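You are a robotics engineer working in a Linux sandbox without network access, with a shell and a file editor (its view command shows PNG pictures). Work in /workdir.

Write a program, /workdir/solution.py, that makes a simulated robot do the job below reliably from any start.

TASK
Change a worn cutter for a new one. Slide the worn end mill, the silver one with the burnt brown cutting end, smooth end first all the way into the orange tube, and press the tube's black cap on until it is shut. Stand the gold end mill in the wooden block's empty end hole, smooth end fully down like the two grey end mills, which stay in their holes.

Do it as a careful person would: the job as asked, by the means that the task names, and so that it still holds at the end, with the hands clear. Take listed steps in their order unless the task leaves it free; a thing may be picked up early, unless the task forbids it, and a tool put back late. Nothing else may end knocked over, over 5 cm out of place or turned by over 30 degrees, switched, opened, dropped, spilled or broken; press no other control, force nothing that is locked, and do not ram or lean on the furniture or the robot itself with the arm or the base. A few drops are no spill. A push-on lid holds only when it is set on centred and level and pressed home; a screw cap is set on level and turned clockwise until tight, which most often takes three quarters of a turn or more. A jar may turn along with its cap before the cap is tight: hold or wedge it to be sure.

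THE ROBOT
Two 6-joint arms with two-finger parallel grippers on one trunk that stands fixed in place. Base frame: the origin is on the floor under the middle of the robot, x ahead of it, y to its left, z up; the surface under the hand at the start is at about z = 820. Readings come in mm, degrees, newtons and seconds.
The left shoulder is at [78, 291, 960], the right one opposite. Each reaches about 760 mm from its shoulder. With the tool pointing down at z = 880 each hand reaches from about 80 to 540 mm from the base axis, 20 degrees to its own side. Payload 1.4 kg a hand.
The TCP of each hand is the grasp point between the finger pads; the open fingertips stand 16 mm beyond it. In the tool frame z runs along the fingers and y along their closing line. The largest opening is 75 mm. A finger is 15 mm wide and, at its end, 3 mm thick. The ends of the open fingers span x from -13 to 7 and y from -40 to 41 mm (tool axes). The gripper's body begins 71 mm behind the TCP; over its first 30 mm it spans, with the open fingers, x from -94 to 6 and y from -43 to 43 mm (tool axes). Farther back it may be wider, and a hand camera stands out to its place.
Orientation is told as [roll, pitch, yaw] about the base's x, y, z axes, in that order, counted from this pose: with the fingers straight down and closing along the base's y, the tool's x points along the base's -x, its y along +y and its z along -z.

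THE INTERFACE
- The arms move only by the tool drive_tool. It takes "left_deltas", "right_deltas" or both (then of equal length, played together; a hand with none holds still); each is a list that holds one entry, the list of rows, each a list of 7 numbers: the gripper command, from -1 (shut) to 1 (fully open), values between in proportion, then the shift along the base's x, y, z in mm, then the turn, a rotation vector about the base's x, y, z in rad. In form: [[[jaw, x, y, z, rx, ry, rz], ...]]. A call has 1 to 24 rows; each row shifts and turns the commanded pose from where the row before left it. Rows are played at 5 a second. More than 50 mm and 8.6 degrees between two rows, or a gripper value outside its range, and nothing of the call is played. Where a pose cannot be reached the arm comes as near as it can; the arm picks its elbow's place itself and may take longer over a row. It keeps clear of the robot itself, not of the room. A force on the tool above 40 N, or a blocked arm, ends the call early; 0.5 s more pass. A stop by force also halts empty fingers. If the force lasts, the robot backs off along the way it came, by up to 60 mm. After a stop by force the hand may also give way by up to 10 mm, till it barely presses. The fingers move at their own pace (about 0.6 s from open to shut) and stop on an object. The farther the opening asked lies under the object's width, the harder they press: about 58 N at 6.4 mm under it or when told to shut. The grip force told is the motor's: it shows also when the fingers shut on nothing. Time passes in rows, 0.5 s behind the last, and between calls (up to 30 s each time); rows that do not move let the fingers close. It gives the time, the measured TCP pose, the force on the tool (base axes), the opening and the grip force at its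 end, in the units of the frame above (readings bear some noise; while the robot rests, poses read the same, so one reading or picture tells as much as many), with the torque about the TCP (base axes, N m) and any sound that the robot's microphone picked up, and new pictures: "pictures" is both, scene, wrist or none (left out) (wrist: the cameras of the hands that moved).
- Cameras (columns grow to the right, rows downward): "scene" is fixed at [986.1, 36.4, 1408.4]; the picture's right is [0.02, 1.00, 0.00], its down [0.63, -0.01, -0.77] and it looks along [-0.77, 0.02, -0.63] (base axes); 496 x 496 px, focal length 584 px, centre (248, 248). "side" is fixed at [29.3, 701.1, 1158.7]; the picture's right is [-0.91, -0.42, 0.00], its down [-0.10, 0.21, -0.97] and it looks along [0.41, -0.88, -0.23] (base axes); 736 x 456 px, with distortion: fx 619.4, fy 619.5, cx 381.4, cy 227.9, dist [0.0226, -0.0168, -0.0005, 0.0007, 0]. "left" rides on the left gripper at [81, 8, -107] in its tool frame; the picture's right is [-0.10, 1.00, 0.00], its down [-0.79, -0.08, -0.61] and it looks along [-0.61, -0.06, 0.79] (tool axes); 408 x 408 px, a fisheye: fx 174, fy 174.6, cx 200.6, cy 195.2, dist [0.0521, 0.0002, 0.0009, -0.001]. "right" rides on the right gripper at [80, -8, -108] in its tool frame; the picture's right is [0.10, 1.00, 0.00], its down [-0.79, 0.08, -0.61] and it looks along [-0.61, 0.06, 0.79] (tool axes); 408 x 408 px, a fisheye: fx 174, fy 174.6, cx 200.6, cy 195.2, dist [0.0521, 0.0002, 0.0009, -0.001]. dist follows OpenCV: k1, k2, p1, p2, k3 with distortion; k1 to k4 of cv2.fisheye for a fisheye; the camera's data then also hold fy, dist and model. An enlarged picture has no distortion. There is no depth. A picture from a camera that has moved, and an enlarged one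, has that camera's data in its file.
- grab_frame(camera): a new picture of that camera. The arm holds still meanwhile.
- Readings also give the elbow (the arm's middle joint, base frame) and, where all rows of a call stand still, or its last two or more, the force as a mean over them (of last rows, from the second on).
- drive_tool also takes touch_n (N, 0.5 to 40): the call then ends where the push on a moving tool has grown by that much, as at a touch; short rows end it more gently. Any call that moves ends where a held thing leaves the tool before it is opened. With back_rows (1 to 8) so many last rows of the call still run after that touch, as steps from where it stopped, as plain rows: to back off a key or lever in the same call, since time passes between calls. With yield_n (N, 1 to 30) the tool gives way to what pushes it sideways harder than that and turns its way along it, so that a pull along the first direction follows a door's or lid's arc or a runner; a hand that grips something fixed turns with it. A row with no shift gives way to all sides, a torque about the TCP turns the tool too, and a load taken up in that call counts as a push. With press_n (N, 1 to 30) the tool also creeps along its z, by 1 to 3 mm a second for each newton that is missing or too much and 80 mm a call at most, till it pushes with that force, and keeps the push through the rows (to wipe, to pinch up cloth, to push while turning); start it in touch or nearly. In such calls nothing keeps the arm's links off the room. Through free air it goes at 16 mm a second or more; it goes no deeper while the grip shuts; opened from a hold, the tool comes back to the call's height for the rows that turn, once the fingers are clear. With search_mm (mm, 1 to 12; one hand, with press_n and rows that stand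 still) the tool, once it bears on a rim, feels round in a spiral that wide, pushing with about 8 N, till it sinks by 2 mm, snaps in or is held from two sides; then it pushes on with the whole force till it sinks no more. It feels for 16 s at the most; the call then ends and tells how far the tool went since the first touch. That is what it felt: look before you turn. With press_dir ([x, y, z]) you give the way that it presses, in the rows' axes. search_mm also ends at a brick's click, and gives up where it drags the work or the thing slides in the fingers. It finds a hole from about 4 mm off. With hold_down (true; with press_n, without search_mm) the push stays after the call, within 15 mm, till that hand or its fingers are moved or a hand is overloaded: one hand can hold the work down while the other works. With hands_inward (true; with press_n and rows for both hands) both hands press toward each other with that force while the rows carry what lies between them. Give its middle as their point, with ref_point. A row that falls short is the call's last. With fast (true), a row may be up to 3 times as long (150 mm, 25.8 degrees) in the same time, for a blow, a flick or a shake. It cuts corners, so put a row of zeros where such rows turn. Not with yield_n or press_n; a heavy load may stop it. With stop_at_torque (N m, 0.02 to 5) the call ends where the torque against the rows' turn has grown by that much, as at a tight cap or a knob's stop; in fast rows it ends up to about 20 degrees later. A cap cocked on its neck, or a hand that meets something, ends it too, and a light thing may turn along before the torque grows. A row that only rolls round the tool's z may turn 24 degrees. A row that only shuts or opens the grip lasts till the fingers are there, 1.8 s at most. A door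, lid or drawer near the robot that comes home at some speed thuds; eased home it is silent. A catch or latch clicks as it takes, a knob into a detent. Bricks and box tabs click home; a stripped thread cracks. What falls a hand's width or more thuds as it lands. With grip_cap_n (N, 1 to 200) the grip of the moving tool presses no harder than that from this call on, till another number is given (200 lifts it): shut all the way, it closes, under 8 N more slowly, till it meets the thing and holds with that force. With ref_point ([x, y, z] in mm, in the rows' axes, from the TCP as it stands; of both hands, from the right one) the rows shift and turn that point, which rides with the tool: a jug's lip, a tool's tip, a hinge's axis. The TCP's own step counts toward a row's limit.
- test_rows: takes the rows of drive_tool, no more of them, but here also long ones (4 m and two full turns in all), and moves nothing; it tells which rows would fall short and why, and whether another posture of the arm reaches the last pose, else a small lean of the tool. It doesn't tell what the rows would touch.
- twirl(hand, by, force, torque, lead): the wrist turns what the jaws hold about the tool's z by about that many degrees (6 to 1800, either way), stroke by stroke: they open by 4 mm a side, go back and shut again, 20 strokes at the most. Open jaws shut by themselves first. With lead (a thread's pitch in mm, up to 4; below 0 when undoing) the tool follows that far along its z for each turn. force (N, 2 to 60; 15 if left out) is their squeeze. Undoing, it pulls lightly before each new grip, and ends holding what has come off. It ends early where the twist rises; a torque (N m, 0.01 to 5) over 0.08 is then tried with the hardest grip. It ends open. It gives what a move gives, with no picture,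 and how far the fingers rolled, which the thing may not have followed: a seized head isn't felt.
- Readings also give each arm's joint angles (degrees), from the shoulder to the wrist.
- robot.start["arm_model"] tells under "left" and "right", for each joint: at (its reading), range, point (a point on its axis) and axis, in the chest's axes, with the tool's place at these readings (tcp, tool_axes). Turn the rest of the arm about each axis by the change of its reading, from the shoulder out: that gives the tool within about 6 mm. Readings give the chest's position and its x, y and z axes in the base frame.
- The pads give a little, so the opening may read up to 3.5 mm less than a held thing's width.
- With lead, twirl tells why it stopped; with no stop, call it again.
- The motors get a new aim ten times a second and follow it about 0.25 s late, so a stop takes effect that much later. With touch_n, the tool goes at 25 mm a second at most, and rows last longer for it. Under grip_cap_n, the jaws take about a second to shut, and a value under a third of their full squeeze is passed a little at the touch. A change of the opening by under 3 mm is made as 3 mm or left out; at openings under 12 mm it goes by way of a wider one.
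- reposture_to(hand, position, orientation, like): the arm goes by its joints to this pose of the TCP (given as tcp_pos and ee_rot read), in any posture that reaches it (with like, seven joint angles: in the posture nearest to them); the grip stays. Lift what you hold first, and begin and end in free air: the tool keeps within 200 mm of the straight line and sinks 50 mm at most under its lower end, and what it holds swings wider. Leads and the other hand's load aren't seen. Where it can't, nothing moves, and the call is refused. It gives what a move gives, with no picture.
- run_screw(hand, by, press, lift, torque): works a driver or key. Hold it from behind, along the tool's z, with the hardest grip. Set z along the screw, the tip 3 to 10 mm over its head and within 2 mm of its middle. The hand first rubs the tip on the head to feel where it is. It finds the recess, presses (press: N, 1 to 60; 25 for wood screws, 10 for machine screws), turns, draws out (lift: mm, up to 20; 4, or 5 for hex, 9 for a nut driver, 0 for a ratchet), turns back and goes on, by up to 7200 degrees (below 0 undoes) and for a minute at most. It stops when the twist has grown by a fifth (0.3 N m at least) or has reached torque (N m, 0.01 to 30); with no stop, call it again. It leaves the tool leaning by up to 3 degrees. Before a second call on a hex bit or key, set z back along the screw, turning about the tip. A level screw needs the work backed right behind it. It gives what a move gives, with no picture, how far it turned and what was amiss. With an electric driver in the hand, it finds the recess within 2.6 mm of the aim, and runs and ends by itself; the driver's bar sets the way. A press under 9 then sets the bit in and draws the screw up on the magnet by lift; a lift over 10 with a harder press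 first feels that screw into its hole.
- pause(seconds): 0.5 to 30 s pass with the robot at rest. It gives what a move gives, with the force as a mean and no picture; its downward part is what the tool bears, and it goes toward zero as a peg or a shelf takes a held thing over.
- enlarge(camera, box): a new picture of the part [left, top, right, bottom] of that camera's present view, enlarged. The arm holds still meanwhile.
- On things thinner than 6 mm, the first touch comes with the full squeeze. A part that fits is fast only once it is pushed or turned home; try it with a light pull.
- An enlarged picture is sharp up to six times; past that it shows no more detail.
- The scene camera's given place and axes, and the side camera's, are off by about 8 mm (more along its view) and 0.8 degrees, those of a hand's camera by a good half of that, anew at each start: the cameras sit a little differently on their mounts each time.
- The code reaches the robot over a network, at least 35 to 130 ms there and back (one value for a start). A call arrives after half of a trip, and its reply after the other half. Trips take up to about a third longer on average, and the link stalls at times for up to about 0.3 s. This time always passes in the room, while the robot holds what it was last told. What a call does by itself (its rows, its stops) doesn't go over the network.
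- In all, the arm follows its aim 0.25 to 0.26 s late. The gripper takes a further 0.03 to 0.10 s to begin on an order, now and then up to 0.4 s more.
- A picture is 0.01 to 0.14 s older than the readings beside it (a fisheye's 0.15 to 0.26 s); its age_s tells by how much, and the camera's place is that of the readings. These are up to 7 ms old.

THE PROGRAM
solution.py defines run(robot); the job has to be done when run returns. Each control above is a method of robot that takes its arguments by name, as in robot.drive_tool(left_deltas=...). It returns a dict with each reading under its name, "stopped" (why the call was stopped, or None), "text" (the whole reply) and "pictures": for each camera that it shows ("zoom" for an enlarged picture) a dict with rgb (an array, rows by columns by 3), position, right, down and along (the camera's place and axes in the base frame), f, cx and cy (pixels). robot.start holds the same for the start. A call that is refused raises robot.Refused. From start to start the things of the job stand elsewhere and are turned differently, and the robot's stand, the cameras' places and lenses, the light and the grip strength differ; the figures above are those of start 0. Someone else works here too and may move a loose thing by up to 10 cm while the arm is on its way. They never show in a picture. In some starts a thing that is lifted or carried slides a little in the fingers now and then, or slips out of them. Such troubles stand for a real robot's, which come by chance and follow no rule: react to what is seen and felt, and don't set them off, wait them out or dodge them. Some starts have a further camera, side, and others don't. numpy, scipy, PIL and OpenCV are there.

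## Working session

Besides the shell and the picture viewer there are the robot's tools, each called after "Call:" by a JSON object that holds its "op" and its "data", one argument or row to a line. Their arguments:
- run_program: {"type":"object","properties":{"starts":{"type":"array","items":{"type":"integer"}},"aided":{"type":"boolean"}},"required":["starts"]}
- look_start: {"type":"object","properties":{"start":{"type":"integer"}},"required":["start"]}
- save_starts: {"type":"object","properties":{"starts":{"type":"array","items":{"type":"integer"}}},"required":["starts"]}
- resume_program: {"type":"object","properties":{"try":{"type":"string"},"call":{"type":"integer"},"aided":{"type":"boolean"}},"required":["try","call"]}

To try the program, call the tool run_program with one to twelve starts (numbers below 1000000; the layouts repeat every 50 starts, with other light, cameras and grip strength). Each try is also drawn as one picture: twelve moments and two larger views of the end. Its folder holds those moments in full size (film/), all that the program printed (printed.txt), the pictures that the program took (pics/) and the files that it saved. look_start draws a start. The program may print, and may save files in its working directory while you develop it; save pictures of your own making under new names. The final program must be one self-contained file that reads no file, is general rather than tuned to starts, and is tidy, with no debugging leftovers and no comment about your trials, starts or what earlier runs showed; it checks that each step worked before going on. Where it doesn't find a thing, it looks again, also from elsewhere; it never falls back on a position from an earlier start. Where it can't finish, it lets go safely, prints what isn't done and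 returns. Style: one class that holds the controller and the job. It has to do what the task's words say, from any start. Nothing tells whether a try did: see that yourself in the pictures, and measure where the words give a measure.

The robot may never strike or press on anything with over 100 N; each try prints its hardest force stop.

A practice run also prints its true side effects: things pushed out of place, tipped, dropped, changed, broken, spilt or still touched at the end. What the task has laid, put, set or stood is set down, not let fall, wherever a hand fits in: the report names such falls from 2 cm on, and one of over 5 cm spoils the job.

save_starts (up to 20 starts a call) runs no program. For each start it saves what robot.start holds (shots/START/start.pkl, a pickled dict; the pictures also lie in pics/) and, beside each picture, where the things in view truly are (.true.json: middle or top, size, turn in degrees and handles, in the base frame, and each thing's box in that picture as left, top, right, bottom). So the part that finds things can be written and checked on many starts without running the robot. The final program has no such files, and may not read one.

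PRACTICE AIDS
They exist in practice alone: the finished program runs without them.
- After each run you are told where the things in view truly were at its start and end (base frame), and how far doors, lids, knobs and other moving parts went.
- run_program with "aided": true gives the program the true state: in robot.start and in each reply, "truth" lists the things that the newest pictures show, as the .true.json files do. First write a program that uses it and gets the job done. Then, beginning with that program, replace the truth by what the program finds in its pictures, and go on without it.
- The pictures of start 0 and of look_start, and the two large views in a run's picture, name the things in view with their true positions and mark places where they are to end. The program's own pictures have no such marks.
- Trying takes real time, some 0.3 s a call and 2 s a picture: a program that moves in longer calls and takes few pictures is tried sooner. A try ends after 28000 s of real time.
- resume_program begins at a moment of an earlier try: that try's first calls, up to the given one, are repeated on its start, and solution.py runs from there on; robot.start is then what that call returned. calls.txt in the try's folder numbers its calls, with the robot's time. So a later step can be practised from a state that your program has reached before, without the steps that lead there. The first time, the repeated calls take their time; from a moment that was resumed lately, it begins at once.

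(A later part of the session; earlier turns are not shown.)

```bash
cd /workdir && sed -n 521,1140p src/3_job.py | head -c 29500
```

```text
                raise Setback(f"the {hand} arm was stopped: {reply['stopped']}")
            if short:
                break
        return reply

    def joints(self, hand, p, R):
        """What the joints read when the tool truly has a pose."""
        return inverse(hand, p, R) - self.posture(hand) + self.arms[hand].q

    def droop(self, hand, q):
        """How far the aim has to lie beyond these joint angles to bear the arm and its load."""
        arm = self.arms[hand]
        if arm.load not in MILLS:
            return arm.sag
        p, R = forward(hand, q)
        held = self.bodies[arm.load]
        return arm.sag + preload(hand, q, p + R @ (held.p + held.R[:, 2] * MILL_LENGTH / 2), MILL_WEIGHT * UP)

    def follow(self, hand, poses, stride=35):
        """Moves the tool through true poses, leading each joint that moves by what its friction holds back."""
        path = np.array([self.arms[hand].q] + [self.joints(hand, *within_reach(hand, *pose)) for pose in poses])
        ways = np.clip(np.diff(path, axis=0) / 0.06, -1, 1)
        self.play(hand, [q + self.droop(hand, q) + way * band(hand, q) for q, way in zip(path[1:], ways)], stride)
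        if np.linalg.norm(self.pose(hand)[0] - poses[-1][0]) > 35:
            raise Setback(f'the {hand} hand did not get where it was sent')

    def glide(self, hand, p, R=None, stride=20):
        """Moves the tool along a straight line."""
        start, axes = self.pose(hand)
        twist = np.zeros(3) if R is None else twist_between(axes, R)
        count = int(max(np.linalg.norm(p - start) / stride, np.linalg.norm(twist) / 0.1)) + 1
        shares = np.arange(1, count + 1) / count
        self.follow(hand, [(start + t * (p - start), spin(t * twist) @ axes) for t in shares], 40)

    def raised(self, hand, p, R):
        """A place for the tool, lifted until the hand and its load pass over everything on the bench."""
        points = [TIPS, CORNERS]
        if self.arms[hand].load:
            held = self.bodies[self.arms[hand].load]
            points.append(held.p + SURFACES[self.arms[hand].load] @ held.R.T)
        return p + UP * max(TRAVEL - p[2] - (np.vstack(points) @ R[2]).min(), 0)

    def rise(self, hand):
        p, R = self.pose(hand)
        top = self.raised(hand, p, R)
        if top[2] > p[2] + 6:
            self.glide(hand, top)

    def travel(self, hand, p, R):
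        """Goes straight up, across by the joints (round the rack with the arm folded), and straight down to a pose."""
        self.rise(hand)
        self.arms[hand].sag = np.zeros(6)
        top = self.raised(hand, p, R)
        start, end = self.posture(hand), inverse(hand, *within_reach(hand, top, R))
        for stops in ([start, end], [start, inverse(hand, *folded(hand, -25 * SIDE[hand])), end]):
            poses = [forward(hand, q) for a, b in zip(stops, stops[1:])
                     for q in np.linspace(a, b, int(np.abs(b - a).max() / 4) + 2)[1:]]
            if min(rack_gap(*pose) for pose in poses) > 0:
                break
        self.follow(hand, [(self.raised(hand, *pose), pose[1]) for pose in poses])
        if top[2] > p[2] + 1:
            self.glide(hand, p, R)

    def park(self, hand):
        p, R = folded(hand, 40 * SIDE[hand])
        if np.linalg.norm(self.pose(hand)[0] - p) > 30:
            self.travel(hand, p, R)
            self.anchor(hand)

    def anchor(self, hand):
        """Tells the robot an arm's aim outright, so that the rows that follow start exactly from it."""
        q = self.arms[hand].aim
        p, R = forward(hand, q)
        angles = Rotation.from_matrix(R @ DOWN_POSE).as_euler('xyz', degrees=True)
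        with contextlib.suppress(self.robot.Refused):
            self.read(self.robot.reposture_to(hand=hand, position=p.tolist(), orientation=angles.tolist(),
                                              like=np.insert(q, 2, 0).tolist()))

    def settle(self, hand, p, R, tolerance=2.0):
        """Brings the tool to a pose close by, with a dying sway that frees the joints from their friction."""
        arm = self.arms[hand]
        target = self.joints(hand, *within_reach(hand, p, R))
        for _ in range(3):
            aim = target + self.droop(hand, target)
            self.play(hand, [aim + k * band(hand, aim) for k in DITHER])
            now, axes = self.pose(hand)
            if np.linalg.norm(now - p) < tolerance and np.linalg.norm(twist_between(axes, R)) < np.radians(1):
                break
            arm.sag = arm.sag + 0.5 * np.clip(target - arm.q, -2, 2)

    def open_to(self, hand, opening, **options):
        self.arms[hand].opening = opening
        return self.play(hand, [self.arms[hand].aim], **options)

    # ----- Planning -----

    def joint_room(self, hand, p, R):
        """How many degrees a tool pose leaves to the joints' limits; the hand must also clear trunk and rack."""
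        q = self.joints(hand, p, R)
        return min((q - LOWER).min(), (UPPER - q).min(), (p - R @ [44, 0, 166.3])[0] - 200, rack_gap(p, R))

    def obstacles(self, *ignored):
        poses = {name: self.pose(name) for name in SIZES if name not in ignored and self.bodies[name].known}
        return np.vstack([np.zeros(3)] + [p + SURFACES[name] @ R.T for name, (p, R) in poses.items()])

    def ease(self, hand, p, R, opening, points, descent=35):
        """How comfortably a hand comes straight down to a pose: the least room of its joints and round it."""
        room = min(self.joint_room(hand, p, R), self.joint_room(hand, p + descent * UP, R) + 2)
        if room > 0:
            room = min(room, self.joint_room(hand, *within_reach(hand, p + max(descent + 10, 130) * UP, R)) + 8)
        if room <= 0:
            return room - 50
        near = points[np.linalg.norm((points - p)[:, :2], axis=1) < 190]
        lifts = np.arange(0, 100, 12)[:, None, None] * UP
        gap = hand_gap((near - p - lifts) @ R, opening).min(initial=50)
        over_table = p[2] + (CORNERS @ R[2]).min() - TABLE
        return min(room, 12, 0.6 * gap, 0.6 * over_table) + 0.05 * min(room, 25) + 0.05 * min(gap, 40)

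    def placing(self, hand, name, held_p, held_R):
        """The ease and heading of the best way for a hand to lower a thing, held like this, into its host."""
        mouth, depth = self.mouth(HOSTS[name]), min(DEPTHS[name], MILL_LENGTH - 14)
        points = self.obstacles(name) if name == 'gold' else self.obstacles(name, 'tube', 'worn')
        plans = []
        for off in range(-60, 61, 10):
            heading = bearing(mouth - root(hand)) + off
            p, R = upright_pose(held_p, held_R, mouth - depth * UP, heading)
            plans.append((self.ease(hand, p, R, 2 * SIZES[name][0] + 17, points, depth + 22) - abs(off) / 25, heading))
        return max(plans)

    def grips(self, name):
        """The grips with which a thing can go into its host, each with the ease of putting it there."""
        if name == 'cap':
            options = itertools.product(SIDE, [0], [None], (12, 20, 28, 36), [48])
        else:
            options = itertools.product(SIDE, [MILL_LENGTH - (3 if name == 'worn' else 8)], [0], (-20, -25, -30), [28])
        grips = []
        for hand, along, heading, tilt, opening in options:
            grip = SimpleNamespace(hand=hand, along=along, heading=heading or 0, tilt=tilt, opening=opening)
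            p, R = resting(name, np.zeros(3), 0)
            tcp, axes = grip_pose(name, p, R, grip)
            grip.ease = self.placing(hand, name, (p - tcp) @ axes, axes.T @ R)[0]
            if name == 'cap':
                grip.ease -= tilt / 10 + np.linalg.norm(self.mouth('tube') - root(hand)) / 100 - 6
                grips += [SimpleNamespace(**{**vars(grip), 'heading': h}) for h in range(-150, 151, 15)]
            else:
                grips.append(grip)
        return [grip for grip in grips if grip.ease > max(other.ease for other in grips) - 6]

    def best_grip(self, name, p, R, grips, points):
        """The ease of the best of these grips on a thing at a pose, and that grip."""
        def ease(grip):
            tcp, axes = grip_pose(name, p, R, grip)
            picking = self.ease(grip.hand, tcp, axes, grip.opening, points)
            askew = abs(inverse(grip.hand, tcp, axes)[5]) / 100
            return weakest(picking, grip.ease) - askew
        return max(((ease(grip), grip) for grip in grips), key=lambda pair: pair[0])

    def turning(self, name, grips):
        """The best way to lay a mill so that one of these grips can take it: its ease, a grip, and the new pose."""
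        points, centre = self.obstacles(name), self.middle(name)
        firsts = []
        options = itertools.product(SIDE, (5, 12, 27, 42, 57, 72, 78), (0, 180), (-20, 12, 22, 34, 46))
        for hand, along, heading, tilt in options:
            grip = SimpleNamespace(hand=hand, along=along, heading=heading, tilt=tilt, opening=26)
            grip.ease = self.ease(hand, *grip_pose(name, *self.pose(name), grip), grip.opening, points)
            grip.ease *= 1 - abs(along - 42) / 180
            firsts.append(grip)
        firsts = sorted(firsts, key=lambda grip: -grip.ease)[:8]
        best = (-np.inf, None, None)
        for shift, yaw in itertools.product(itertools.product((0, 45, -45, 90, -90), repeat=2), range(0, 360, 15)):
            spot = centre + [*shift, 0]
            if not BENCH[0, 0] + 85 < spot[0] < self.middle('block')[0] - 100 or abs(spot[1]) > 200:
                continue
            p, R = resting(name, spot, yaw)
            bound = min(thing_gap(name, (points - p) @ R).min() / 2, 13) - np.hypot(*shift) / 60
            if weakest(firsts[0].ease, bound) <= best[0]:
                continue
            bound = min(bound, self.best_grip(name, p, R, grips, points)[0] - np.hypot(*shift) / 60)
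            for grip in firsts:
                if weakest(grip.ease, bound) > best[0]:
                    laying = self.ease(grip.hand, *grip_pose(name, p, R, grip), grip.opening, points)
                    best = max(best, (weakest(grip.ease, min(bound, laying)), grip, (p, R)), key=lambda plan: plan[0])
        return best

    # ----- Handling -----

    def pick(self, name, grip):
        """Takes a thing up from the table. Gives False if a last look shows that things have changed."""
        hand, arm = grip.hand, self.arms[grip.hand]
        self.park(OTHER[hand])
        arm.opening = grip.opening + 20
        planned, R = grip_pose(name, *self.pose(name), grip)
        planned_ease = self.ease(hand, planned, R, grip.opening, self.obstacles(name))
        self.travel(hand, self.raised(hand, planned, R), R)
        if name not in self.survey('scene') + self.survey(hand) and not self.hidden(hand, name):
            raise Setback(f'the {name} is not where it was')
        for height in (30, 0):
            p, R = grip_pose(name, *self.pose(name), grip)
            if np.linalg.norm(p - planned) > 25 or \
                    self.ease(hand, p, R, grip.opening, self.obstacles(name)) < min(planned_ease - 2, 4):
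                self.rise(hand)
                return False
            if height:
                arm.opening = grip.opening
                self.glide(hand, p + height * UP, R)
                self.settle(hand, p + height * UP, R, 2.5)
                self.unsettle(name, 1.5, 2.5)
                if not (self.inspect(hand, [name]) or self.hidden(hand, name) and self.seen_aside(hand, name)):
                    self.rise(hand)
                    self.unsettle(name, 3, 4)
                    self.survey('scene')
                    return False
        self.reach_down(hand, p, R)
        self.unsettle(name, 0.5, 1)
        self.inspect(hand, [name])
        self.open_to(hand, 0, rest=6, grip_cap_n=200 if name in MILLS else 22)
        if abs(arm.width - 2 * SIZES[name][0] + 1.5) > 3:
            self.open_to(hand, grip.opening)
            raise Setback(f'the fingers did not get the {name}')
        arm.load, arm.grip = name, grip
        self.put(name, hand, *self.pose(name), [1.5, 0.3, 1.5, 0.5, 2, 0.5])
        self.centre_in_fingers(name)
        self.glide(hand, self.pose(hand)[0] + 15 * UP, R, 5)
        return True

    def seen_aside(self, hand, name):
        """Has the other cameras look at a thing that is hidden from a hand's own, which only takes its bearings."""
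        self.watch(OTHER[hand], self.middle(name))
        seen = self.survey(hand) + self.survey('scene') + self.survey(OTHER[hand])
        self.park(OTHER[hand])
        return name in seen

    def centre_in_fingers(self, name):
        held = self.bodies[name]
        held.p[1], axis = 0, held.R[:, 2]
        held.R = spin(np.cross(axis, unit(axis * [1, 0, 1]))) @ held.R

    def reach_down(self, hand, p, R):
        """Lowers the fingers' ends lightly onto the table."""
        self.glide(hand, p + 1.5 * UP, R, 5)
        if self.pose(hand)[0][2] > p[2] + 3:
            self.glide(hand, p - 0.5 * UP, R, 5)

    def lay(self, hand, p, R):
        """Lays a hand's load on the table at a pose, and lifts the hand away."""
        arm = self.arms[hand]
        tcp, axes = grip_pose(arm.load, p, R, arm.grip)
        self.travel(hand, self.raised(hand, tcp, axes), axes)
        self.survey('scene')
        self.survey(hand)
        points = self.obstacles(arm.load)
        if thing_gap(arm.load, (points - p) @ R).min() < 6 or self.ease(hand, tcp, axes, arm.grip.opening, points) < 1:
            raise Setback('there is no room to lay it down')
        self.glide(hand, tcp + 20 * UP, axes)
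        self.settle(hand, tcp + 20 * UP, axes, 3)
        self.reach_down(hand, tcp, axes)
        name, arm.load = arm.load, None
        self.ground(name, known=True)
        for opening in (arm.width + 5, arm.grip.opening):
            self.open_to(hand, opening)
        self.glide(hand, tcp + 25 * UP, axes, 6)
        self.rise(hand)

    def fetch(self, name):
        """Takes a thing up so that it can go into its host; a mill that lies wrong for that is turned round first."""
        for _ in range(6):
            grips = self.grips(name)
            ease, grip = self.best_grip(name, *self.pose(name), grips, self.obstacles(name))
            pose = None
            if name in MILLS and ease < 6:
                turning = self.turning(name, grips)
                if turning[0] > ease + 2:
                    ease, grip, pose = turning
            if ease < 0:
                raise Setback(f'no hand can get at the {name}')
            if self.pick(name, grip):
                if pose is None:
                    return grip.hand
                self.lay(grip.hand, *pose)
                self.survey(grip.hand)
        raise Setback(f'the {name} could not be taken up')

    def watch(self, hand, point):
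        """Points an idle hand's camera at a place where the other hand works, if there is room for that."""
        tcp, axes = self.pose(OTHER[hand])
        for off, out in itertools.product((0, 15, 30), (440, 380, 320, 260, 200)):
            p = root(hand) + out * toward(bearing(point - root(hand)) + off * SIDE[hand]) + 60 * UP
            R = leaning(bearing(point - p), 55)
            points = p + np.vstack([TIPS, CORNERS]) @ R.T - tcp
            gap = min(hand_gap((points + drop * UP) @ axes, 75).min() for drop in (0, 50, 100))
            if gap > 70 and np.linalg.norm((p - point)[:2]) > 150 and self.joint_room(hand, p, R) > 3:
                self.arms[hand].opening = 75
                return self.travel(hand, p, R)

    def views(self, point, size):
        """Enlarged pictures of a place from all cameras that have it in view; that of a hand with a load comes last."""
        cameras = sorted((*SIDE, 'scene'), key=lambda camera: camera in SIDE and bool(self.arms[camera].load))
        return [self.picture(camera, point, size) for camera in cameras if self.in_view(camera, point)]

    def refit(self, name, pictures):
        """Measures how a held thing sits in the fingers. Tells whether any of the pictures showed it.

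        If some of them miss it, it is taken to have slid, provided that more of them then agree."""
        start, tries = self.snapshot(), []
        due = sum(self.edges(self.sighted(picture), name)[1] > 0.3 for picture in pictures)
        for shift, angle in ((0.4, 0.5), (3, 10)):
            self.restore(start)
            self.allow_slide(name, shift, angle)
            tries.append((sum(self.fit(picture, name) for picture in pictures), self.snapshot()))
            if tries[0][0] >= max(due, 1):
                break
        count, state = max(tries, key=lambda outcome: outcome[0])
        self.restore(state)
        return count > 0

    def measure(self, name):
        """Measures a held thing against its host. Tells whether both were seen."""
        host = HOSTS[name]
        self.unsettle(host, 0.3, 0.1)
        pictures = self.views(self.mouth(host) + (5 if name == 'gold' else -5) * UP, 52)
        return any([self.recognise(picture, host) for picture in pictures]) and self.refit(name, pictures)

    def measure_grip(self, hand, name):
        if not self.refit(name, [self.picture(hand, self.middle(name), 55)]):
            raise Setback(f'the {name} has shifted in the fingers')

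    def sunk(self, name):
        """How far a thing's foot is below its host's mouth."""
        return self.mouth(HOSTS[name])[2] - self.pose(name)[0][2]

    def hover_pose(self, hand, name, heading, height):
        """The pose from which the shoulder alone lowers a held thing by a height, upright, onto its host's mouth."""
        held, mouth = self.bodies[name], self.mouth(HOSTS[name])
        q = inverse(hand, *upright_pose(held.p, held.R, mouth, heading))
        q[1] += height / jacobian(hand, q, mouth)[2, 1]
        return forward(hand, q)

    def landing(self, hand, name):
        """Where the shoulder alone would set a held thing's foot down, from the mouth, and how the joints move that."""
        foot = self.pose(name)[0]
        J = jacobian(hand, self.posture(hand), foot)
        along_fall = np.column_stack([np.eye(2), -J[:2, 1] / J[2, 1]])
        return along_fall @ (foot - self.mouth(HOSTS[name])), along_fall @ J

    def trim(self, hand, name, goal, tolerance):
        """Brings the landing place to a goal with the wrist alone, whose friction lets it make the finest steps."""
        arm, wrist = self.arms[hand], [3, 4, 5]
        for _ in range(14):
            place, J = self.landing(hand, name)
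            if np.linalg.norm(goal - place) < tolerance:
                break
            change = np.zeros(6)
            change[wrist] = np.linalg.pinv(J[:, wrist]) @ (goal - place)
            aim = arm.aim + 0.7 * change
            sway = band(hand, aim) * np.isin(np.arange(6), wrist)
            self.play(hand, [aim + k * sway for k in DITHER])

    def dip(self, hand, name, depth):
        """Lowers a held thing with the shoulder alone. Tells whether it went in rather than bearing on the rim."""
        arm, start = self.arms[hand], self.sunk(name)
        rate = -jacobian(hand, self.posture(hand), self.pose(name)[0])[2, 1]
        aim, slipping = arm.aim.copy(), (arm.q + self.droop(hand, arm.q) + band(hand, arm.q))[1]
        aim[1] = max(aim[1], slipping)
        for _ in range(24):
            due = start + rate * (aim[1] - slipping)
            if self.sunk(name) > depth or due > max(self.sunk(name), 0) + 6:
                break
            aim[1] += 2 / rate
            self.play(hand, [aim], rest=1)
        return self.sunk(name) > 3

    def approach(self, hand, name):
        """Brings a held thing over its host, with the other hand looking on. Gives the hand's heading."""
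        held, host = self.bodies[name], HOSTS[name]
        self.rise(hand)
        self.measure_grip(hand, name)
        for _ in range(3):
            mouth = self.mouth(host)
            ease, heading = self.placing(hand, name, held.p, held.R)
            if ease < 0:
                raise Setback(f'the {name} cannot be brought to the {host}')
            self.park(OTHER[hand])
            p, R = upright_pose(held.p, held.R, mouth + 30 * UP, heading)
            self.travel(hand, self.raised(hand, p, R), R)
            self.watch(OTHER[hand], mouth)
            if host not in self.survey('scene') + self.survey(OTHER[hand]) + self.survey(hand):
                break
            if host == 'block' and self.bodies[host].certainty < 0.4:
                raise Setback('it is not clear which end hole is empty')
            self.measure_grip(hand, name)
            shift = np.linalg.norm(self.mouth(host) - mouth)
            if shift < 15 and self.placing(hand, name, held.p, held.R)[0] > ease - 3:
                p, R = self.hover_pose(hand, name, heading, 22)
                self.glide(hand, p, R)
                self.settle(hand, p, R, 3)
                if self.measure(name):
                    return heading
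                self.rise(hand)
        raise Setback(f'the {host} is not where it was')

    def align(self, hand, name, goal):
        """Measures and trims until a held thing would land at a goal. Gives False if it or its host is not seen."""
        tolerance = 1.0 if name == 'worn' else 0.3
        for _ in range(3):
            if not self.measure(name):
                return False
            if np.linalg.norm(self.landing(hand, name)[0] - goal) < 1.4 * tolerance:
                break
            self.trim(hand, name, goal, tolerance)
        return True

    def engage(self, hand, name):
        """Starts a held thing into its host's mouth; where it meets the rim, it is lifted, measured and tried again."""
        goals = [np.zeros(2)] * 3 + [0.8 * toward(angle)[:2] for angle in range(0, 360, 72)]
        for _ in range(3):
            heading = self.approach(hand, name)
            while goals:
                self.settle(hand, *self.hover_pose(hand, name, heading, 10))
                if not self.align(hand, name, goals[0]):
                    break
                if self.dip(hand, name, CAP_SEAT - 4.5 if name == 'cap' else 5):
                    return
                self.glide(hand, *self.hover_pose(hand, name, heading, 14), 4)
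                goals.pop(0)
            if not goals:
                break
        raise Setback(f'the {name} does not go into the {HOSTS[name]}')

    def release(self, hand, widenings=(5, 10, 18)):
        """Lets go of a thing in its host, and lifts the hand away."""
        arm = self.arms[hand]
        name, width, arm.load = arm.load, arm.width, None
        self.seat(name)
        for more in widenings:
            self.open_to(hand, width + more, grip_cap_n=200)
        p, R = self.pose(hand)
        self.glide(hand, p + 25 * UP, R, 5)
        self.rise(hand)

    def insert(self, name):
        """Fetches a mill and lowers it smooth end first into its host, as far as the fingers can go. Gives the hand."""
        hand, held, host = self.fetch(name), self.bodies[name], HOSTS[name]
        self.engage(hand, name)
        heading = bearing(self.pose(hand)[1][:, 1]) - 90
        for _ in range(3):
            p, R = self.pose(hand)
            room = p[2] + (TIPS @ R[2]).min() - self.mouth(host)[2] - 2
            depth = min(DEPTHS[name], self.sunk(name) + room)
            if self.sunk(name) > depth - 1.5:
                break
            self.glide(hand, *upright_pose(held.p, held.R, self.mouth(host) - depth * UP, heading), 4)
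        if self.sunk(name) < 0.6 * DEPTHS[name]:
            raise Setback(f'the {name} sticks in the {host}')
        return hand

    def push(self, hand, tip, forces):
        """Pushes straight down with a point of the tool, with one force after another, unless the cap snaps shut.

        Gives the aim at which the push would end."""
        arm, (p, R) = self.arms[hand], self.pose(hand)
        start, across = p + R @ tip, np.zeros(3)
        for force in forces:
            p, axes = self.pose(hand)
            now = p + axes @ tip
            drift = (now - start) * [1, 1, 0]
            if self.snapped or np.linalg.norm(drift) > 12:
                break
            across -= 0.06 * drift
            q = self.joints(hand, now - drift - R @ tip, R)
            self.play(hand, [q + arm.sag + preload(hand, self.posture(hand), now, across - force * UP)], rest=1)
        return self.joints(hand, np.append(start[:2], now[2]) - R @ tip, R) + arm.sag

    def press(self, hand, tip):
        """Presses the cap home with a point of the tool, and eases off again."""
        at_rest = self.push(hand, tip, (1, 2, 3, *range(4, 28, 2)))
        self.play(hand, np.linspace(self.arms[hand].aim, at_rest, 7)[1:])

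    def press_with_fingertips(self):
        """Presses the cap home from above with shut fingers."""
        top = self.pose('cap')[0] + CAP_HEIGHT * UP
        plans = []
        for hand, tilt in itertools.product(SIDE, range(8, 50, 2)):
            R = leaning(bearing(top - root(hand)), tilt)
            p = top - R @ TIPS[0]
            lever = abs(np.degrees(jacobian(hand, inverse(hand, p, R), top)[2, 3]))
            plans.append((min(self.joint_room(hand, p + 25 * UP, R), 10) * 20 - lever, hand, tilt))
        _, hand, tilt = max(plans)
        arm, R = self.arms[hand], leaning(bearing(top - root(hand)), tilt)
        self.park(OTHER[hand])
        arm.opening = 50
        self.travel(hand, top + 35 * UP - R @ TIPS[0], R)
        self.watch(OTHER[hand], top)
        arm.opening = 0
        for height in (22, 14):
            self.depth('cap')
            self.settle(hand, self.pose('cap')[0] + (CAP_HEIGHT + height) * UP - R @ TIPS[0], R)
        self.depth('cap')
        top = self.pose('cap')[0] + CAP_HEIGHT * UP
        self.glide(hand, top + UP - R @ TIPS[0], R, 2)
        self.press(hand, TIPS[0])
        self.glide(hand, top + 25 * UP - R @ TIPS[0], R, 5)

    def depth(self, name):
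        """Measures how deep the cap or the gold mill sits in its host."""
        host = HOSTS[name]
        self.unsettle(host, 2, 0.5)
        self.loosen(name, [0.3, 0.3, 1, 0.7, 0.7, 0])
        pictures = self.views(self.mouth(host) + (15 if host == 'block' else -35) * UP, 72)
        seen = {part for picture in pictures for part in (host, name) if self.recognise(picture, part)}
        if len(seen) < 2:
            self.ground(name, known=False)
            raise Setback(f'the {name} is not seen in the {host}')
        return self.sunk(name)

    # ----- The job -----

    def prepare(self):
        """Clears the view, finds the things, and has each camera measure its fingers and its arm's errors."""
        for hand in SIDE:
            self.arms[hand].opening = 75
            self.glide(hand, *folded(hand, bearing(self.pose(hand)[0] - root(hand))), stride=30)
            self.park(hand)
        self.survey('scene')
        for hand, s in SIDE.items():
            p, R = root(hand) + 330 * toward(-35 * s) + 70 * UP, leaning(-35 * s, 12)
            self.travel(hand, p, R)
            self.settle(hand, p, R, 4)
            if not self.inspect(hand, [f'{hand} fingers'], self.pose(hand)[0], 55):
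                raise Setback(f'the {hand} camera does not see its fingers')
            self.survey('scene')
            self.travel(hand, p, leaning(-35 * s, 40))
            self.survey(hand)
            self.travel(hand, root(hand) + 430 * toward(-35 * s) + 40 * UP, leaning(-35 * s + 25, 25))
            self.survey(hand)
            self.park(hand)
        if not all(self.bodies[name].known for name in SIZES):
            self.search()

    def stow_worn_mill(self):
        if self.bodies['worn'].holder == 'tube':
            return
        hand = self.insert('worn')
        # The mill's last drop would rock the light tube, so the fingers' ends hold its rim down meanwhile.
        self.push(hand, TIPS[0], (0, 0.7, 1.5))
        self.release(hand, widenings=[4])
        if not self.tube_filled():
            self.ground('worn', known=False)
            raise Setback('the worn mill is not seen in the tube')

    def shut_tube(self):
        cap = self.bodies['cap']
        if cap.holder != 'tube':
            hand = self.fetch('cap')
            self.snapped = False
            self.engage(hand, 'cap')
            self.press(hand, cap.p + CAP_HEIGHT * cap.R[:, 2])
            self.release(hand)
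        elif not self.snapped:
            self.press_with_fingertips()
        if self.depth('cap') < CAP_SEAT - 4 or not self.snapped:
            raise Setback('the cap did not snap shut')

    def stand_gold_mill(self):
        if self.bodies['gold'].holder != 'block':
            self.release(self.insert('gold'))
        if self.depth('gold') < HOLE_DEPTH - 2.5:
            raise Setback('the gold mill is not fully down')

    def clear_hands(self):
        """Lays down what a hand holds, and parks both hands."""
        for hand, arm in self.arms.items():
            if not arm.load and not arm.opening:
                self.open_to(hand, 48, grip_cap_n=200)
            self.rise(hand)
        for hand in sorted(SIDE, key=lambda hand: bool(self.arms[hand].load)):
            if self.arms[hand].load:
                self.survey('scene')
                self.lay(hand, *self.bare_spot(hand))
            self.park(hand)

    def bare_spot(self, hand):
        """The easiest pose in which a hand can lay its load on the table."""
        arm, spots = self.arms[hand], []
        points = self.obstacles(arm.load)
        for x, y, yaw in itertools.product(range(360, 540, 40), range(-160, 161, 40), r
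```

```bash
cd /workdir && sed -n 521,1140p src/3_job.py | tail -c +29501
```

```text
ange(0, 360, 30)):
            p, R = resting(arm.load, (x, y), yaw)
            ease = self.ease(hand, *grip_pose(arm.load, p, R, arm.grip), arm.grip.opening, points)
            spots.append((min(ease, thing_gap(arm.load, (points - p) @ R).min() / 3), (p, R)))
        return max(spots, key=lambda spot: spot[0])[1]

    def persist(self, step, look=True):
        """Does a step; after a setback the hands are cleared, the things sought anew, and the step begun again."""
        for attempt in range(8):
            try:
                if attempt and look:
                    self.clear_hands()
                    self.search()
                step()
                return True
            except (Setback, self.robot.Refused, np.linalg.LinAlgError) as setback:
                print(f'Setback: {setback}.')
        return False

    def run(self):
        steps = [(self.prepare, 'finding the things'),
                 (self.stow_worn_mill, 'stowing the worn end mill in the tube'),
                 (self.shut_tube, 'shutting the tube'),
                 (self.stand_gold_mill, 'standing the gold end mill in the block')]
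        while steps and self.persist(steps[0][0]):
            steps.pop(0)
        undone = [words for _, words in steps]
        if not self.persist(self.clear_hands, look=False):
            undone.append('clearing the hands')
        if not undone and not self.persist(self.search):
            undone.append('confirming that the shut tube and the block still stand')
        print(f"Not done: {'; '.join(undone)}." if undone else 'Done.')


def run(robot):
    Job(robot).run()
```

```bash
cd /workdir && cat src/1_geo.py src/2_vis.py
```

```text
"""Stows a worn end mill in its tube, shuts the tube, and stands the new end mill in the block.

One Kalman filter holds the poses of the things and the cameras and the errors of the arms' joints. It is fed by
fitting the things' outlines to the pictures, and every move is planned from it. Lengths are in mm, angles in degrees.
"""
import contextlib
import copy
import itertools
from types import SimpleNamespace

import cv2
import numpy as np
from scipy.spatial.transform import Rotation

# The arms. Stiffness is in N m per degree; play is how far a joint's true angle wanders about its reading.
SIDE = {'left': 1, 'right': -1}
OTHER = {'left': 'right', 'right': 'left'}
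LOWER, UPPER = np.array([-148, -88, 32, -88, 20, -118]), np.array([173, 118, 165, 88, 160, 118])
STIFFNESS = np.radians([80, 80, 80, 5, 5, 5])
PLAY = np.array([0.25, 0.3, 0.3, 0.4, 0.4, 0.5])
DITHER = (-1.6, 1.35, -1.2, 1.05, -0.9, 0.75, -0.6, 0.45, -0.3, 0.15, 0)
UP, DOWN_POSE = np.array([0.0, 0.0, 1.0]), np.diag([-1.0, 1.0, -1.0])

# A hand in its tool's axes: the fingers' ends, and boxes round the body, rail, wrist, camera bar and camera.
TIPS = np.array([[7.0, 0.0, 16.0], [-5.5, 0.0, 16.0]])
HAND = np.array([[[-94, -45, -101], [6, 45, -71]], [[-70, -70, -112], [-18, 70, -85]],
                 [[-80, -38, -270], [-8, 38, -71]], [[-8, -20, -140], [80, 20, -112]],
                 [[62, -26, -128], [98, 26, -90]]], float)
CORNERS = np.array([corner for box in HAND for corner in itertools.product(*box.T)])

# The bench and the things. A thing's own frame has its origin in its foot (a mill's smooth end) and z along it.
TABLE, TRAVEL = 820.0, 950.0
BENCH = np.array([[270.0, -400.0], [850.0, 400.0]])
RACK = np.array([[300.0, 340.0, TABLE], [1000.0, 900.0, 1190.0]])  # The room that the tool rack may take up.
MILL_RADIUS, MILL_LENGTH, SHANK, MILL_WEIGHT = 6.0, 83.0, 43.0, 0.65
TUBE_RADIUS, TUBE_BORE, TUBE_HEIGHT, TUBE_FLOOR = 11.9, 9.0, 92.0, 4.0
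CAP_RADIUS, CAP_HEIGHT, CAP_SEAT = 16.0, 18.0, 15.0
BLOCK, HOLES, HOLE_RADIUS, HOLE_DEPTH = np.array([160.0, 44.0, 36.0]), (-57.0, -19.0, 19.0, 57.0), 6.9, 28.0
MILLS = ('gold', 'worn')
SIZES = {'cap': (CAP_RADIUS, CAP_HEIGHT), 'tube': (TUBE_RADIUS, TUBE_HEIGHT), 'block': (24.0, BLOCK[0]),
         'gold': (MILL_RADIUS, MILL_LENGTH), 'worn': (MILL_RADIUS, MILL_LENGTH)}
HOSTS = {'worn': 'tube', 'cap': 'tube', 'gold': 'block'}
DEPTHS = {'worn': TUBE_HEIGHT - TUBE_FLOOR, 'cap': CAP_SEAT, 'gold': HOLE_DEPTH}
MOUTHS = {'tube': TUBE_HEIGHT * UP, 'block': np.array([HOLES[0], 0, BLOCK[2]])}

# How the colour inside an edge differs from the colour outside it.
WARM, DARK, LIGHT, ANY = (0.75, 0.2, -0.95), (-0.58, -0.58, -0.58), (0.75, 0.6, 0.2), (0.0, 0.0, 0.0)


def unit(v):
    return v / (np.linalg.norm(v, axis=-1, keepdims=True) + 1e-12)


def ramp(x, low, high):
    return np.clip((x - low) / (high - low), 0, 1)


def turn(axis, degrees):
    """Rotation about the x, y or z axis (0, 1, 2)."""
    c, s = np.cos(np.radians(degrees)), np.sin(np.radians(degrees))
    i, j = (axis + 1) % 3, (axis + 2) % 3
    R = np.eye(3)
    R[i, i], R[i, j], R[j, i], R[j, j] = c, -s, s, c
    return R


def spin(rotation_vector):
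    return Rotation.from_rotvec(rotation_vector).as_matrix()


def twist_between(start, end):
    return Rotation.from_matrix(end @ start.T).as_rotvec()


def bearing(v):
    return np.degrees(np.arctan2(v[1], v[0]))


def toward(degrees):
    return turn(2, degrees)[:, 0]


def leaning(heading, tilt):
    """Tool axes with the fingers tilted from straight down toward a heading, the camera behind them."""
    return turn(2, heading) @ turn(1, -tilt) @ DOWN_POSE


def lying(yaw):
    """The axes of a mill that lies with its cutting end toward a heading."""
    return turn(2, yaw) @ turn(1, 90)


def root(hand):
    return np.array([60.0, 300.0 * SIDE[hand], 960.0])


def chain(hand, q):
    """TCP, tool axes, and a point and the direction of each joint's axis."""
    s = SIDE[hand]
    swivel = turn(2, -s * q[0])
    pitch = swivel @ turn(1, q[1] + q[2] + q[3] - 180)
    R = pitch @ turn(0, s * (q[4] - 90)) @ turn(2, s * q[5]) @ DOWN_POSE
    shoulder = root(hand) + 20 * swivel[:, 0]
    elbow = shoulder + swivel @ turn(1, q[1]) @ [0, 0, 264]
    wrist = elbow + swivel @ turn(1, q[1] + q[2] - 90) @ [245, 0, 60]
    centre = wrist - 74 * pitch[:, 2]
    across = swivel[:, 1]
    points = np.array([root(hand), shoulder, elbow, wrist, centre, centre])
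    axes = np.array([-s * UP, across, across, across, s * pitch[:, 0], -s * R[:, 2]])
    return centre + R @ [44, 0, 166.3], R, points, axes


def forward(hand, q):
    return chain(hand, q)[:2]


def inverse(hand, p, R):
    """Joint angles for a tool pose; out of reach, the elbow's angle falls below its range."""
    s = SIDE[hand]
    centre = p - R @ [44, 0, 166.3] - root(hand)
    swivel = bearing(centre)
    M = turn(2, -swivel) @ R @ DOWN_POSE
    pitch = np.arctan2(M[0, 2], M[2, 2])
    out, high = np.hypot(*centre[:2]) - 20 + 74 * np.sin(pitch), centre[2] + 74 * np.cos(pitch)
    upper, fore = 264, np.hypot(245, 60)
    bend = np.arccos(np.clip((out ** 2 + high ** 2 - upper ** 2 - fore ** 2) / (2 * upper * fore), -1, 1))
    j2 = np.degrees(np.arctan2(out, high) - np.arctan2(fore * np.sin(bend), upper + fore * np.cos(bend)))
    j3 = np.degrees(bend) + 13.76
    return np.array([-s * swivel, j2, j3, 180 + np.degrees(pitch) - j2 - j3,
                     90 - s * np.degrees(np.arcsin(np.clip(M[1, 2], -1, 1))),
                     s * np.degrees(np.arctan2(M[1, 0], M[1, 1]))])


def jacobian(hand, q, point):
    """How a point that rides on the tool moves, in mm for a degree of each joint (3 by 6)."""
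    _, _, points, axes = chain(hand, q)
    return np.radians(np.cross(axes, point - points)).T


def preload(hand, q, point, force):
    """How far the joints' aims must lie beyond their angles for the tool to exert a force at a point."""
    return np.degrees(jacobian(hand, q, point).T @ force) / 1000 / STIFFNESS


def band(hand, q):
    """How far friction may hold each joint away from its aim; the shoulder's grows with the arm's reach."""
    reach = np.linalg.norm((chain(hand, q)[2][3] - root(hand))[:2])
    return np.array([0.2, max(reach, 200) / 520, 0.45, 0.3, 0.38, 0.32])


def within_reach(hand, p, R):
    """A tool pose, with the tool tilted outward as far as the elbow needs to stay bent."""
    for tilt in range(0, 40, 2):
        tilted = spin(np.radians(tilt) * toward(bearing(p - root(hand)) - 90)) @ R
        if inverse(hand, p, tilted)[2] >= LOWER[2]:
            break
    return p, tilted


def folded(hand, heading):
    """The tool's pose with the arm drawn in."""
    return root(hand) + 140 * toward(heading) + 80 * UP, leaning(heading, 20)


def finger_gap(X, width):
    """Roughly how far points in the tool's axes lie outside the fingers."""
    x, y, z = X[..., 0], np.abs(X[..., 1]) - width / 2, X[..., 2]
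    thickness = np.maximum(2.8 + 0.18 * (16 - z), 7.6 - 0.39 * (z + 11))
    return np.max([z - 16, x - 7, 0.76 * (-x - 5.5 - 0.86 * (16 - z)), -y, 0.95 * (y - thickness), -75 - z], 0)


def box_gap(X, low, high):
    return np.maximum(low - X, X - high).max(-1)


def hand_gap(X, width):
    return np.min([finger_gap(X, width)] + [box_gap(X, *box) for box in HAND], 0)


def rack_gap(p, R):
    return box_gap(p + CORNERS @ R.T, *RACK).min()


def thing_gap(kind, X):
    """Roughly how far points in a thing's own frame lie outside it."""
    if kind == 'block':
        return box_gap(X, BLOCK * [-0.5, -0.5, 0], BLOCK * [0.5, 0.5, 1])
    radius, length = SIZES[kind]
    return np.maximum(np.hypot(X[..., 0], X[..., 1]) - radius, np.abs(X[..., 2] - length / 2) - length / 2)


def surface(kind):
    """Points all over a thing; the block counts with a mill in every hole but the one to be filled."""
    if kind == 'block':
        top = list(itertools.product(np.linspace(-80, 80, 21), np.linspace(-22, 22, 5), BLOCK[2:]))
        return np.vstack([top] + [surface('gold') + [x, 0, BLOCK[2] - HOLE_DEPTH] for x in HOLES[1:]])
    radius, length = SIZES[kind]
    return np.array([radius * toward(a) + z * UP for a in range(0, 360, 90 if kind in MILLS else 30)
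                     for z in np.linspace(0, length, int(length / 9) + 1)])


SURFACES = {kind: surface(kind) for kind in SIZES}


def project(picture, X):
    """Pixels of points given in the camera's axes."""
    x, y, z = np.moveaxis(X, -1, 0)
    if picture.get('model') == 'fisheye':
        r = np.hypot(x, y) + 1e-9
        angle = np.arctan2(r, z)
        scale = angle * np.polyval([*picture['dist'][::-1], 1], angle ** 2) / r
    else:
        scale = 1 / np.maximum(z, 1e-3)
    return np.stack([picture['cx'] + picture['f'] * x * scale,
                     picture['cy'] + picture.get('fy', picture['f']) * y * scale], -1)


def framed(picture, uv):
    """Which pixels lie well inside a picture, and inside a fisheye's circle."""
    inside = ((uv > 4) & (uv < np.array(picture['rgb'].shape[1::-1]) - 5)).all(-1)
    if picture.get('model') == 'fisheye':
        inside &= np.linalg.norm(uv - [picture['cx'], picture['cy']], axis=-1) < 1.12 * picture['f']
    return inside


def sample(image, uv):
    count = uv.size // 2
    grid = np.resize(np.clip(uv, -9, 9999).astype(np.float32), (count // 256 + 1, 256, 2))
    values = cv2.remap(image, grid, None, cv2.INTER_LINEAR, borderMode=cv2.BORDER_REPLICATE)
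    return values.reshape(-1, *image.shape[2:])[:count].reshape(uv.shape[:-1] + image.shape[2:])


def straight(a, b, outward, count, contrast, slack=0.1):
    """Edge points as rows of: place, tangent, outward direction, contrast, and the model's slack in mm."""
    a, b = np.asarray(a, float), np.asarray(b, float)
    places = a + np.outer((np.arange(count) + 0.5) / count, b - a)
    return np.hstack([places, np.tile([*unit(b - a), *outward, *contrast, slack], (count, 1))])


def arc(centre, radius, middle, half, outward, count, contrast, slack=0.1):
    """Edge points on a level circle; outward has a radial and an axial part."""
    angle = middle + half * ((2 * np.arange(count) + 1) / count - 1)
    radial = np.stack([np.cos(angle), np.sin(angle), 0 * angle], 1)
    return np.hstack([centre + radius * radial, np.cross(UP, radial), outward[0] * radial + outward[1] * UP,
                      np.tile([*contrast, slack], (count, 1))])


def flanks(eye, radius, low, high, count, contrast, slack=0.1):
    """The two straight outlines of a cylinder."""
    middle, half = np.arctan2(eye[1], eye[0]), np.arccos(radius / max(np.hypot(*eye[:2]), radius))
    radials = [np.array([np.cos(a), np.sin(a), 0]) for a in (middle - half, middle + half)]
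    return np.vstack([straight(radius * r + low * UP, radius * r + high * UP, r, count, contrast, slack)
                      for r in radials])


def rim(eye, radius, height, facing, count, contrast, bevel=0.0, slack=0.1):
    """The outline of a cylinder's end that faces up (1) or down (-1)."""
    middle = np.arctan2(eye[1], eye[0]) + np.pi * (facing * (eye[2] - height) > 0)
    return arc((height - facing * bevel) * UP, radius - bevel, middle, 1.35, (1, facing), count, contrast, slack)


def outline(kind, eye):
    """The edges of a thing as seen from a point in its own frame."""
    if kind == 'tube':
        parts = [flanks(eye, TUBE_RADIUS, 1, TUBE_HEIGHT - 2, 24, WARM), rim(eye, TUBE_RADIUS, 0, -1, 12, WARM),
                 rim(eye, TUBE_RADIUS, TUBE_HEIGHT, 1, 12, WARM, 0.3)]
        if eye[2] > TUBE_HEIGHT + 0.3 * np.hypot(*eye[:2]):
            parts.append(arc(MOUTHS['tube'], TUBE_BORE, 0, np.pi, (-1, 0), 16, LIGHT, 0.25))
    elif kind == 'cap':
        parts = [flanks(eye, CAP_RADIUS, 2, CAP_HEIGHT - 2, 6, DARK), rim(eye, CAP_RADIUS, 0, -1, 24, DARK, 0.2),
                 rim(eye, CAP_RADIUS, CAP_HEIGHT, 1, 16, DARK, 0.3)]
    elif kind in MILLS:
        smooth, fluted = (WARM, WARM) if kind == 'gold' else (ANY, DARK)
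        parts = [flanks(eye, MILL_RADIUS, 1, SHANK, 20, smooth, 0.05), rim(eye, MILL_RADIUS, 0, -1, 10, smooth, 0.1),
                 flanks(eye, MILL_RADIUS - 0.6, SHANK + 6, MILL_LENGTH - 2, 8, fluted, 0.7),
                 rim(eye, MILL_RADIUS - 0.6, MILL_LENGTH - 0.5, 1, 6, fluted, slack=0.7)]
    else:
        parts, half = [], BLOCK / 2
        for along, sign_a, sign_b in itertools.product(range(3), (-1, 1), (-1, 1)):
            a, b = sign_a * np.eye(3)[(along + 1) % 3], sign_b * np.eye(3)[(along + 2) % 3]
            centre, reach = half * (UP + a + b), np.eye(3)[along] * (half - 2)
            if (eye - centre) @ a * ((eye - centre) @ b) < 0:
                parts.append(straight(centre - reach, centre + reach, a + b, 8 if along else 20, WARM, 0.2))
        over = eye - MOUTHS['block']
        if over[2] > 0.15 * np.hypot(*over[:2]):
            parts.append(arc(MOUTHS['block'], HOLE_RADIUS, 0, np.pi, (-1, 0), 24, ANY))
    return np.vstack(parts)


def finger_outline(width):
    """The edges of the open fingers as their own camera sees them."""
    parts = []
    for s in (-1, 1):
        y = s * width / 2
        parts += [straight((7, y + s * 2.9, 15), (7, y + s * 7.4, -10), (0, s, 0), 14, DARK),
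                  straight((7, y + s * 8.4, -13), (7, y + s * 16.5, -34), (0, s, 0), 8, DARK, 0.3),
                  straight((7, y + s * 1.0, 16), (7, y + s * 2.2, 16), (0, 0, 1), 3, DARK),
                  straight((4, y, 15.8), (-4, y, 15.8), (0, -s, 1), 6, DARK),
                  straight((-6.5, y, 15), (-25, y, -7), (0, -s, 0), 12, DARK)]
    return np.vstack(parts)


def find_edges(image, uv, normals, contrast, reach):
    """The offsets in pixels of the six clearest edges along each normal, and how clear they are (0 to 1).

    A clear edge has the expected contrast and a calm picture just outside it."""
    steps = np.arange(-2 * int(reach) - 4, 2 * int(reach) + 15) / 2
    along = normals[:, ::-1] * [-1, 1]
    profile = sum(sample(image, (uv + k * along)[:, None] + steps[:, None] * normals[:, None])
                  for k in (-1, 0, 1)) / 3
    change = profile[:, :-3] - profile[:, 3:]
    size = np.linalg.norm(change, axis=2)
    signed = np.einsum('nsc,nc->ns', change, contrast)
    strength = np.where(contrast.any(1)[:, None], np.minimum(size, np.maximum(signed, 0) * 2.5), size)
    beyond = cv2.dilate(strength, np.ones((1, 5)), anchor=(0, 0))[:, 7:-1]
    steps, strength = steps[1:-10] + 0.75, strength[:, 1:-7]
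    before, at, after = size[:, :-8], size[:, 1:-7], size[:, 2:-6]
    clear = np.maximum(strength - 0.8 * beyond, 0) / (strength + 0.06)
    clear *= (at >= before) & (at > after)
    offsets = steps + np.clip(0.25 * (before - after) / np.minimum(before - 2 * at + after, -1e-6), -0.25, 0.25)
    best = np.argsort(-clear, axis=1)[:, :6]
    return np.take_along_axis(offsets, best, 1), np.take_along_axis(clear, best, 1)


def agree(offsets, clear, modes, tolerance):
    """Picks for each point of an outline the edge that suits the best joint shift of all, out of a mix of modes.

    Gives each edge's offset, its clearness, and how far it lies from that shift."""
    random = np.random.default_rng(0)
    worth = np.float32(0.8 * ramp(clear, 0.15, 0.4) + 0.3 * clear)
    mixes = np.zeros((1, modes.shape[1]))
    for spread in (1.3, 0.5, 0.25, 0.12, 0.05):
        varied = mixes[np.arange(500) % len(mixes)] + spread * random.normal(size=(500, mixes.shape[1]))
        mixes = np.vstack([mixes, varied])
        misses = np.float32(offsets - (mixes @ modes.T)[..., None])
        width = np.float32(np.hypot(tolerance, 0.2 * spread * np.linalg.norm(modes, axis=1)))[:, None]
        merit = worth / (1 + (misses / width) ** 2 / 2) ** 2
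        order = np.argsort(0.4 * (mixes ** 2).sum(1) - merit.max(2).sum(1))
        mixes = mixes[order[:25]]
    chosen = np.arange(len(offsets)), merit[order[0]].argmax(1)
    return offsets[chosen], clear[chosen], misses[order[0]][chosen]


def likeness(image, kind):
    """For each pixel: how much it looks like a thing's foot, like its head, and unlike what lies round it."""
    red, green, blue = np.moveaxis(image + 0.02, 2, 0)
    warmth, yellow, light, colour = 1 - blue / red, green / red, image.max(2), np.ptp(image, axis=2)
    clutter = np.maximum(ramp(light, 0.7, 0.4), ramp(colour / (light + 0.1), 0.15, 0.35))
    if kind == 'tube':
        foot = head = around = ramp(warmth, 0.45, 0.75) * ramp(yellow, 0.35, 0.48) * ramp(yellow, 0.8, 0.7)
    elif kind == 'gold':
        foot = head = ramp(warmth, 0.15, 0.45) * ramp(yellow, 0.62, 0.74)
        around = np.maximum(head, 0.7 * clutter)
    elif kind == 'block':
        foot = head = around = ramp(warmth, 0.15, 0.35) * ramp(warmth, 0.9, 0.78) * ramp(yellow, 0.45, 0.55)
    elif kind == 'cap':
        foot = head = ramp(light, 0.85, 0.5) * ramp(colour, 0.2, 0.08)
        around = clutter
    else:
        table = cv2.medianBlur(np.uint8(np.clip(light * 128, 0, 255)), 41) / np.float32(128)
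        foot = ramp(cv2.blur(np.abs(light - table), (3, 3)), 0.03, 0.15) * ramp(np.abs(warmth), 0.4, 0.2)
        head = ramp(light / (table + 0.01), 0.85, 0.55) * ramp(warmth, 0.0, 0.25) * ramp(red - green, 0.45, 0.25)
        around = np.maximum(0.5 * foot, clutter)
    return np.dstack([foot, head, around]).astype(np.float32)


def resemblance(picture, maps, kind, centres, yaws):
    """How well a thing on the table, with its middle at each of these places, matches a picture (up to 1)."""
    radius, length = SIZES[kind]
    axis = UP + 0 * centres if kind in ('tube', 'cap') else np.stack([np.cos(yaws), np.sin(yaws), 0 * yaws], 1)
    view = unit(centres - picture['eye'])
    side = unit(np.cross(axis, view))
    forth = np.cross(view, side)
    half = axis * length / 2 + forth * radius * np.abs((axis * view).sum(1, keepdims=True))
    pixel = np.linalg.norm(centres - picture['eye'], axis=1, keepdims=True) / picture['f']
    margin = 2 * pixel + (6.5 if kind == 'block' else 2.5)
    places = np.concatenate([np.linspace(-0.9, 0.9, 10), *[np.linspace(-0.7, 0.7, 6)] * 2])
    inner = [t * half + k * radius * side for t, k in zip(places, np.repeat([0, -0.5, 0.5], [10, 6, 6]))]
    sides = [t * half + k * (radius + margin) * side for k in (-1, 1) for t in np.linspace(-0.8, 0.8, 6)]
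    ends = [t * (half + margin * forth) + k * radius * side for t in (-1, 1) for k in (-0.4, 0, 0.4)]
    uv = project(picture, (centres[:, None] + np.stack(inner + sides + ends, 1) - picture['eye']) @ picture['axes'])
    values = np.where(framed(picture, uv)[..., None], sample(maps, uv), [0, 0, 0.5])
    inside = np.where(places > 0.2, values[:, :22, 1], values[:, :22, 0])
    weights = np.ones(22)
    if kind == 'tube':  # A white label may cover it above its foot.
        weights = np.select([places < -0.8, places < 0], [4, 0], 1)
    inside = inside @ weights / weights.sum()
    if kind == 'worn':
        inside = np.sqrt(inside * values[:, :22, 1][:, places > 0.45].mean(1))
    return inside - 0.7 * values[:, 22:34, 2].mean(1) - 0.4 * values[:, 34:, 2].mean(1)


def resting(kind, centre, yaw):
    """The pose of a thing that rests on the table with its middle over a place."""
    foot = np.array([centre[0], centre[1], TABLE])
    if kind in MILLS:
        return foot + MILL_RADIUS * UP - toward(yaw) * MILL_LENGTH / 2, lying(yaw)
    return foot, turn(2, yaw)


def colours(picture, X):
    return sample(picture['image'], project(picture, (X - picture['eye']) @ picture['axes']))


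def mill_colours(picture, p, R, start, end):
    """The colours on three lines along a stretch of a lying mill."""
    lines = np.linspace(start, end, 24)[:, None] * UP + [[[0, y, 0]] for y in (-2.5, 0, 2.5)]
    return colours(picture, p + lines @ R.T)


def flutes_evidence(picture, p, R):
    """Evidence (-1 to 1) that a lying mill's flutes are at the end where they are believed to be."""
    foot, head = (np.abs(np.diff(mill_colours(picture, p, R, z + 4, z + 36).sum(2))).mean() for z in (0, SHANK))
    return (head - foot) / (head + foot + 1e-6) * ramp(picture['f'] / np.linalg.norm(p - picture['eye']), 1.2, 2)


def looks_worn(picture, p, R):
    """Whether a lying mill has a silver shank and a dark cutting end."""
    foot, head = mill_colours(picture, p, R, 3, 25) + 0.02, mill_colours(picture, p, R, 58, 80)
    return np.median(foot[..., 2] / foot[..., 0]) > 0.75 and head.mean() < 0.55 * foot.mean()


def dark_post(picture, column):
    """How clearly (0 to 1) something dark and slim stands along a column of points."""
    side = unit(np.cross(UP, column[0] - picture['eye']))
    red = colours(picture, column[:, None] + np.outer((-11, -3, 0, 3, 11), side))[..., 0]
    beside = red[:, [0, 4]].min(1)
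    return ramp((beside - red[:, 1:4].mean(1)) / (beside + 0.15), 0, 0.4).mean()
```

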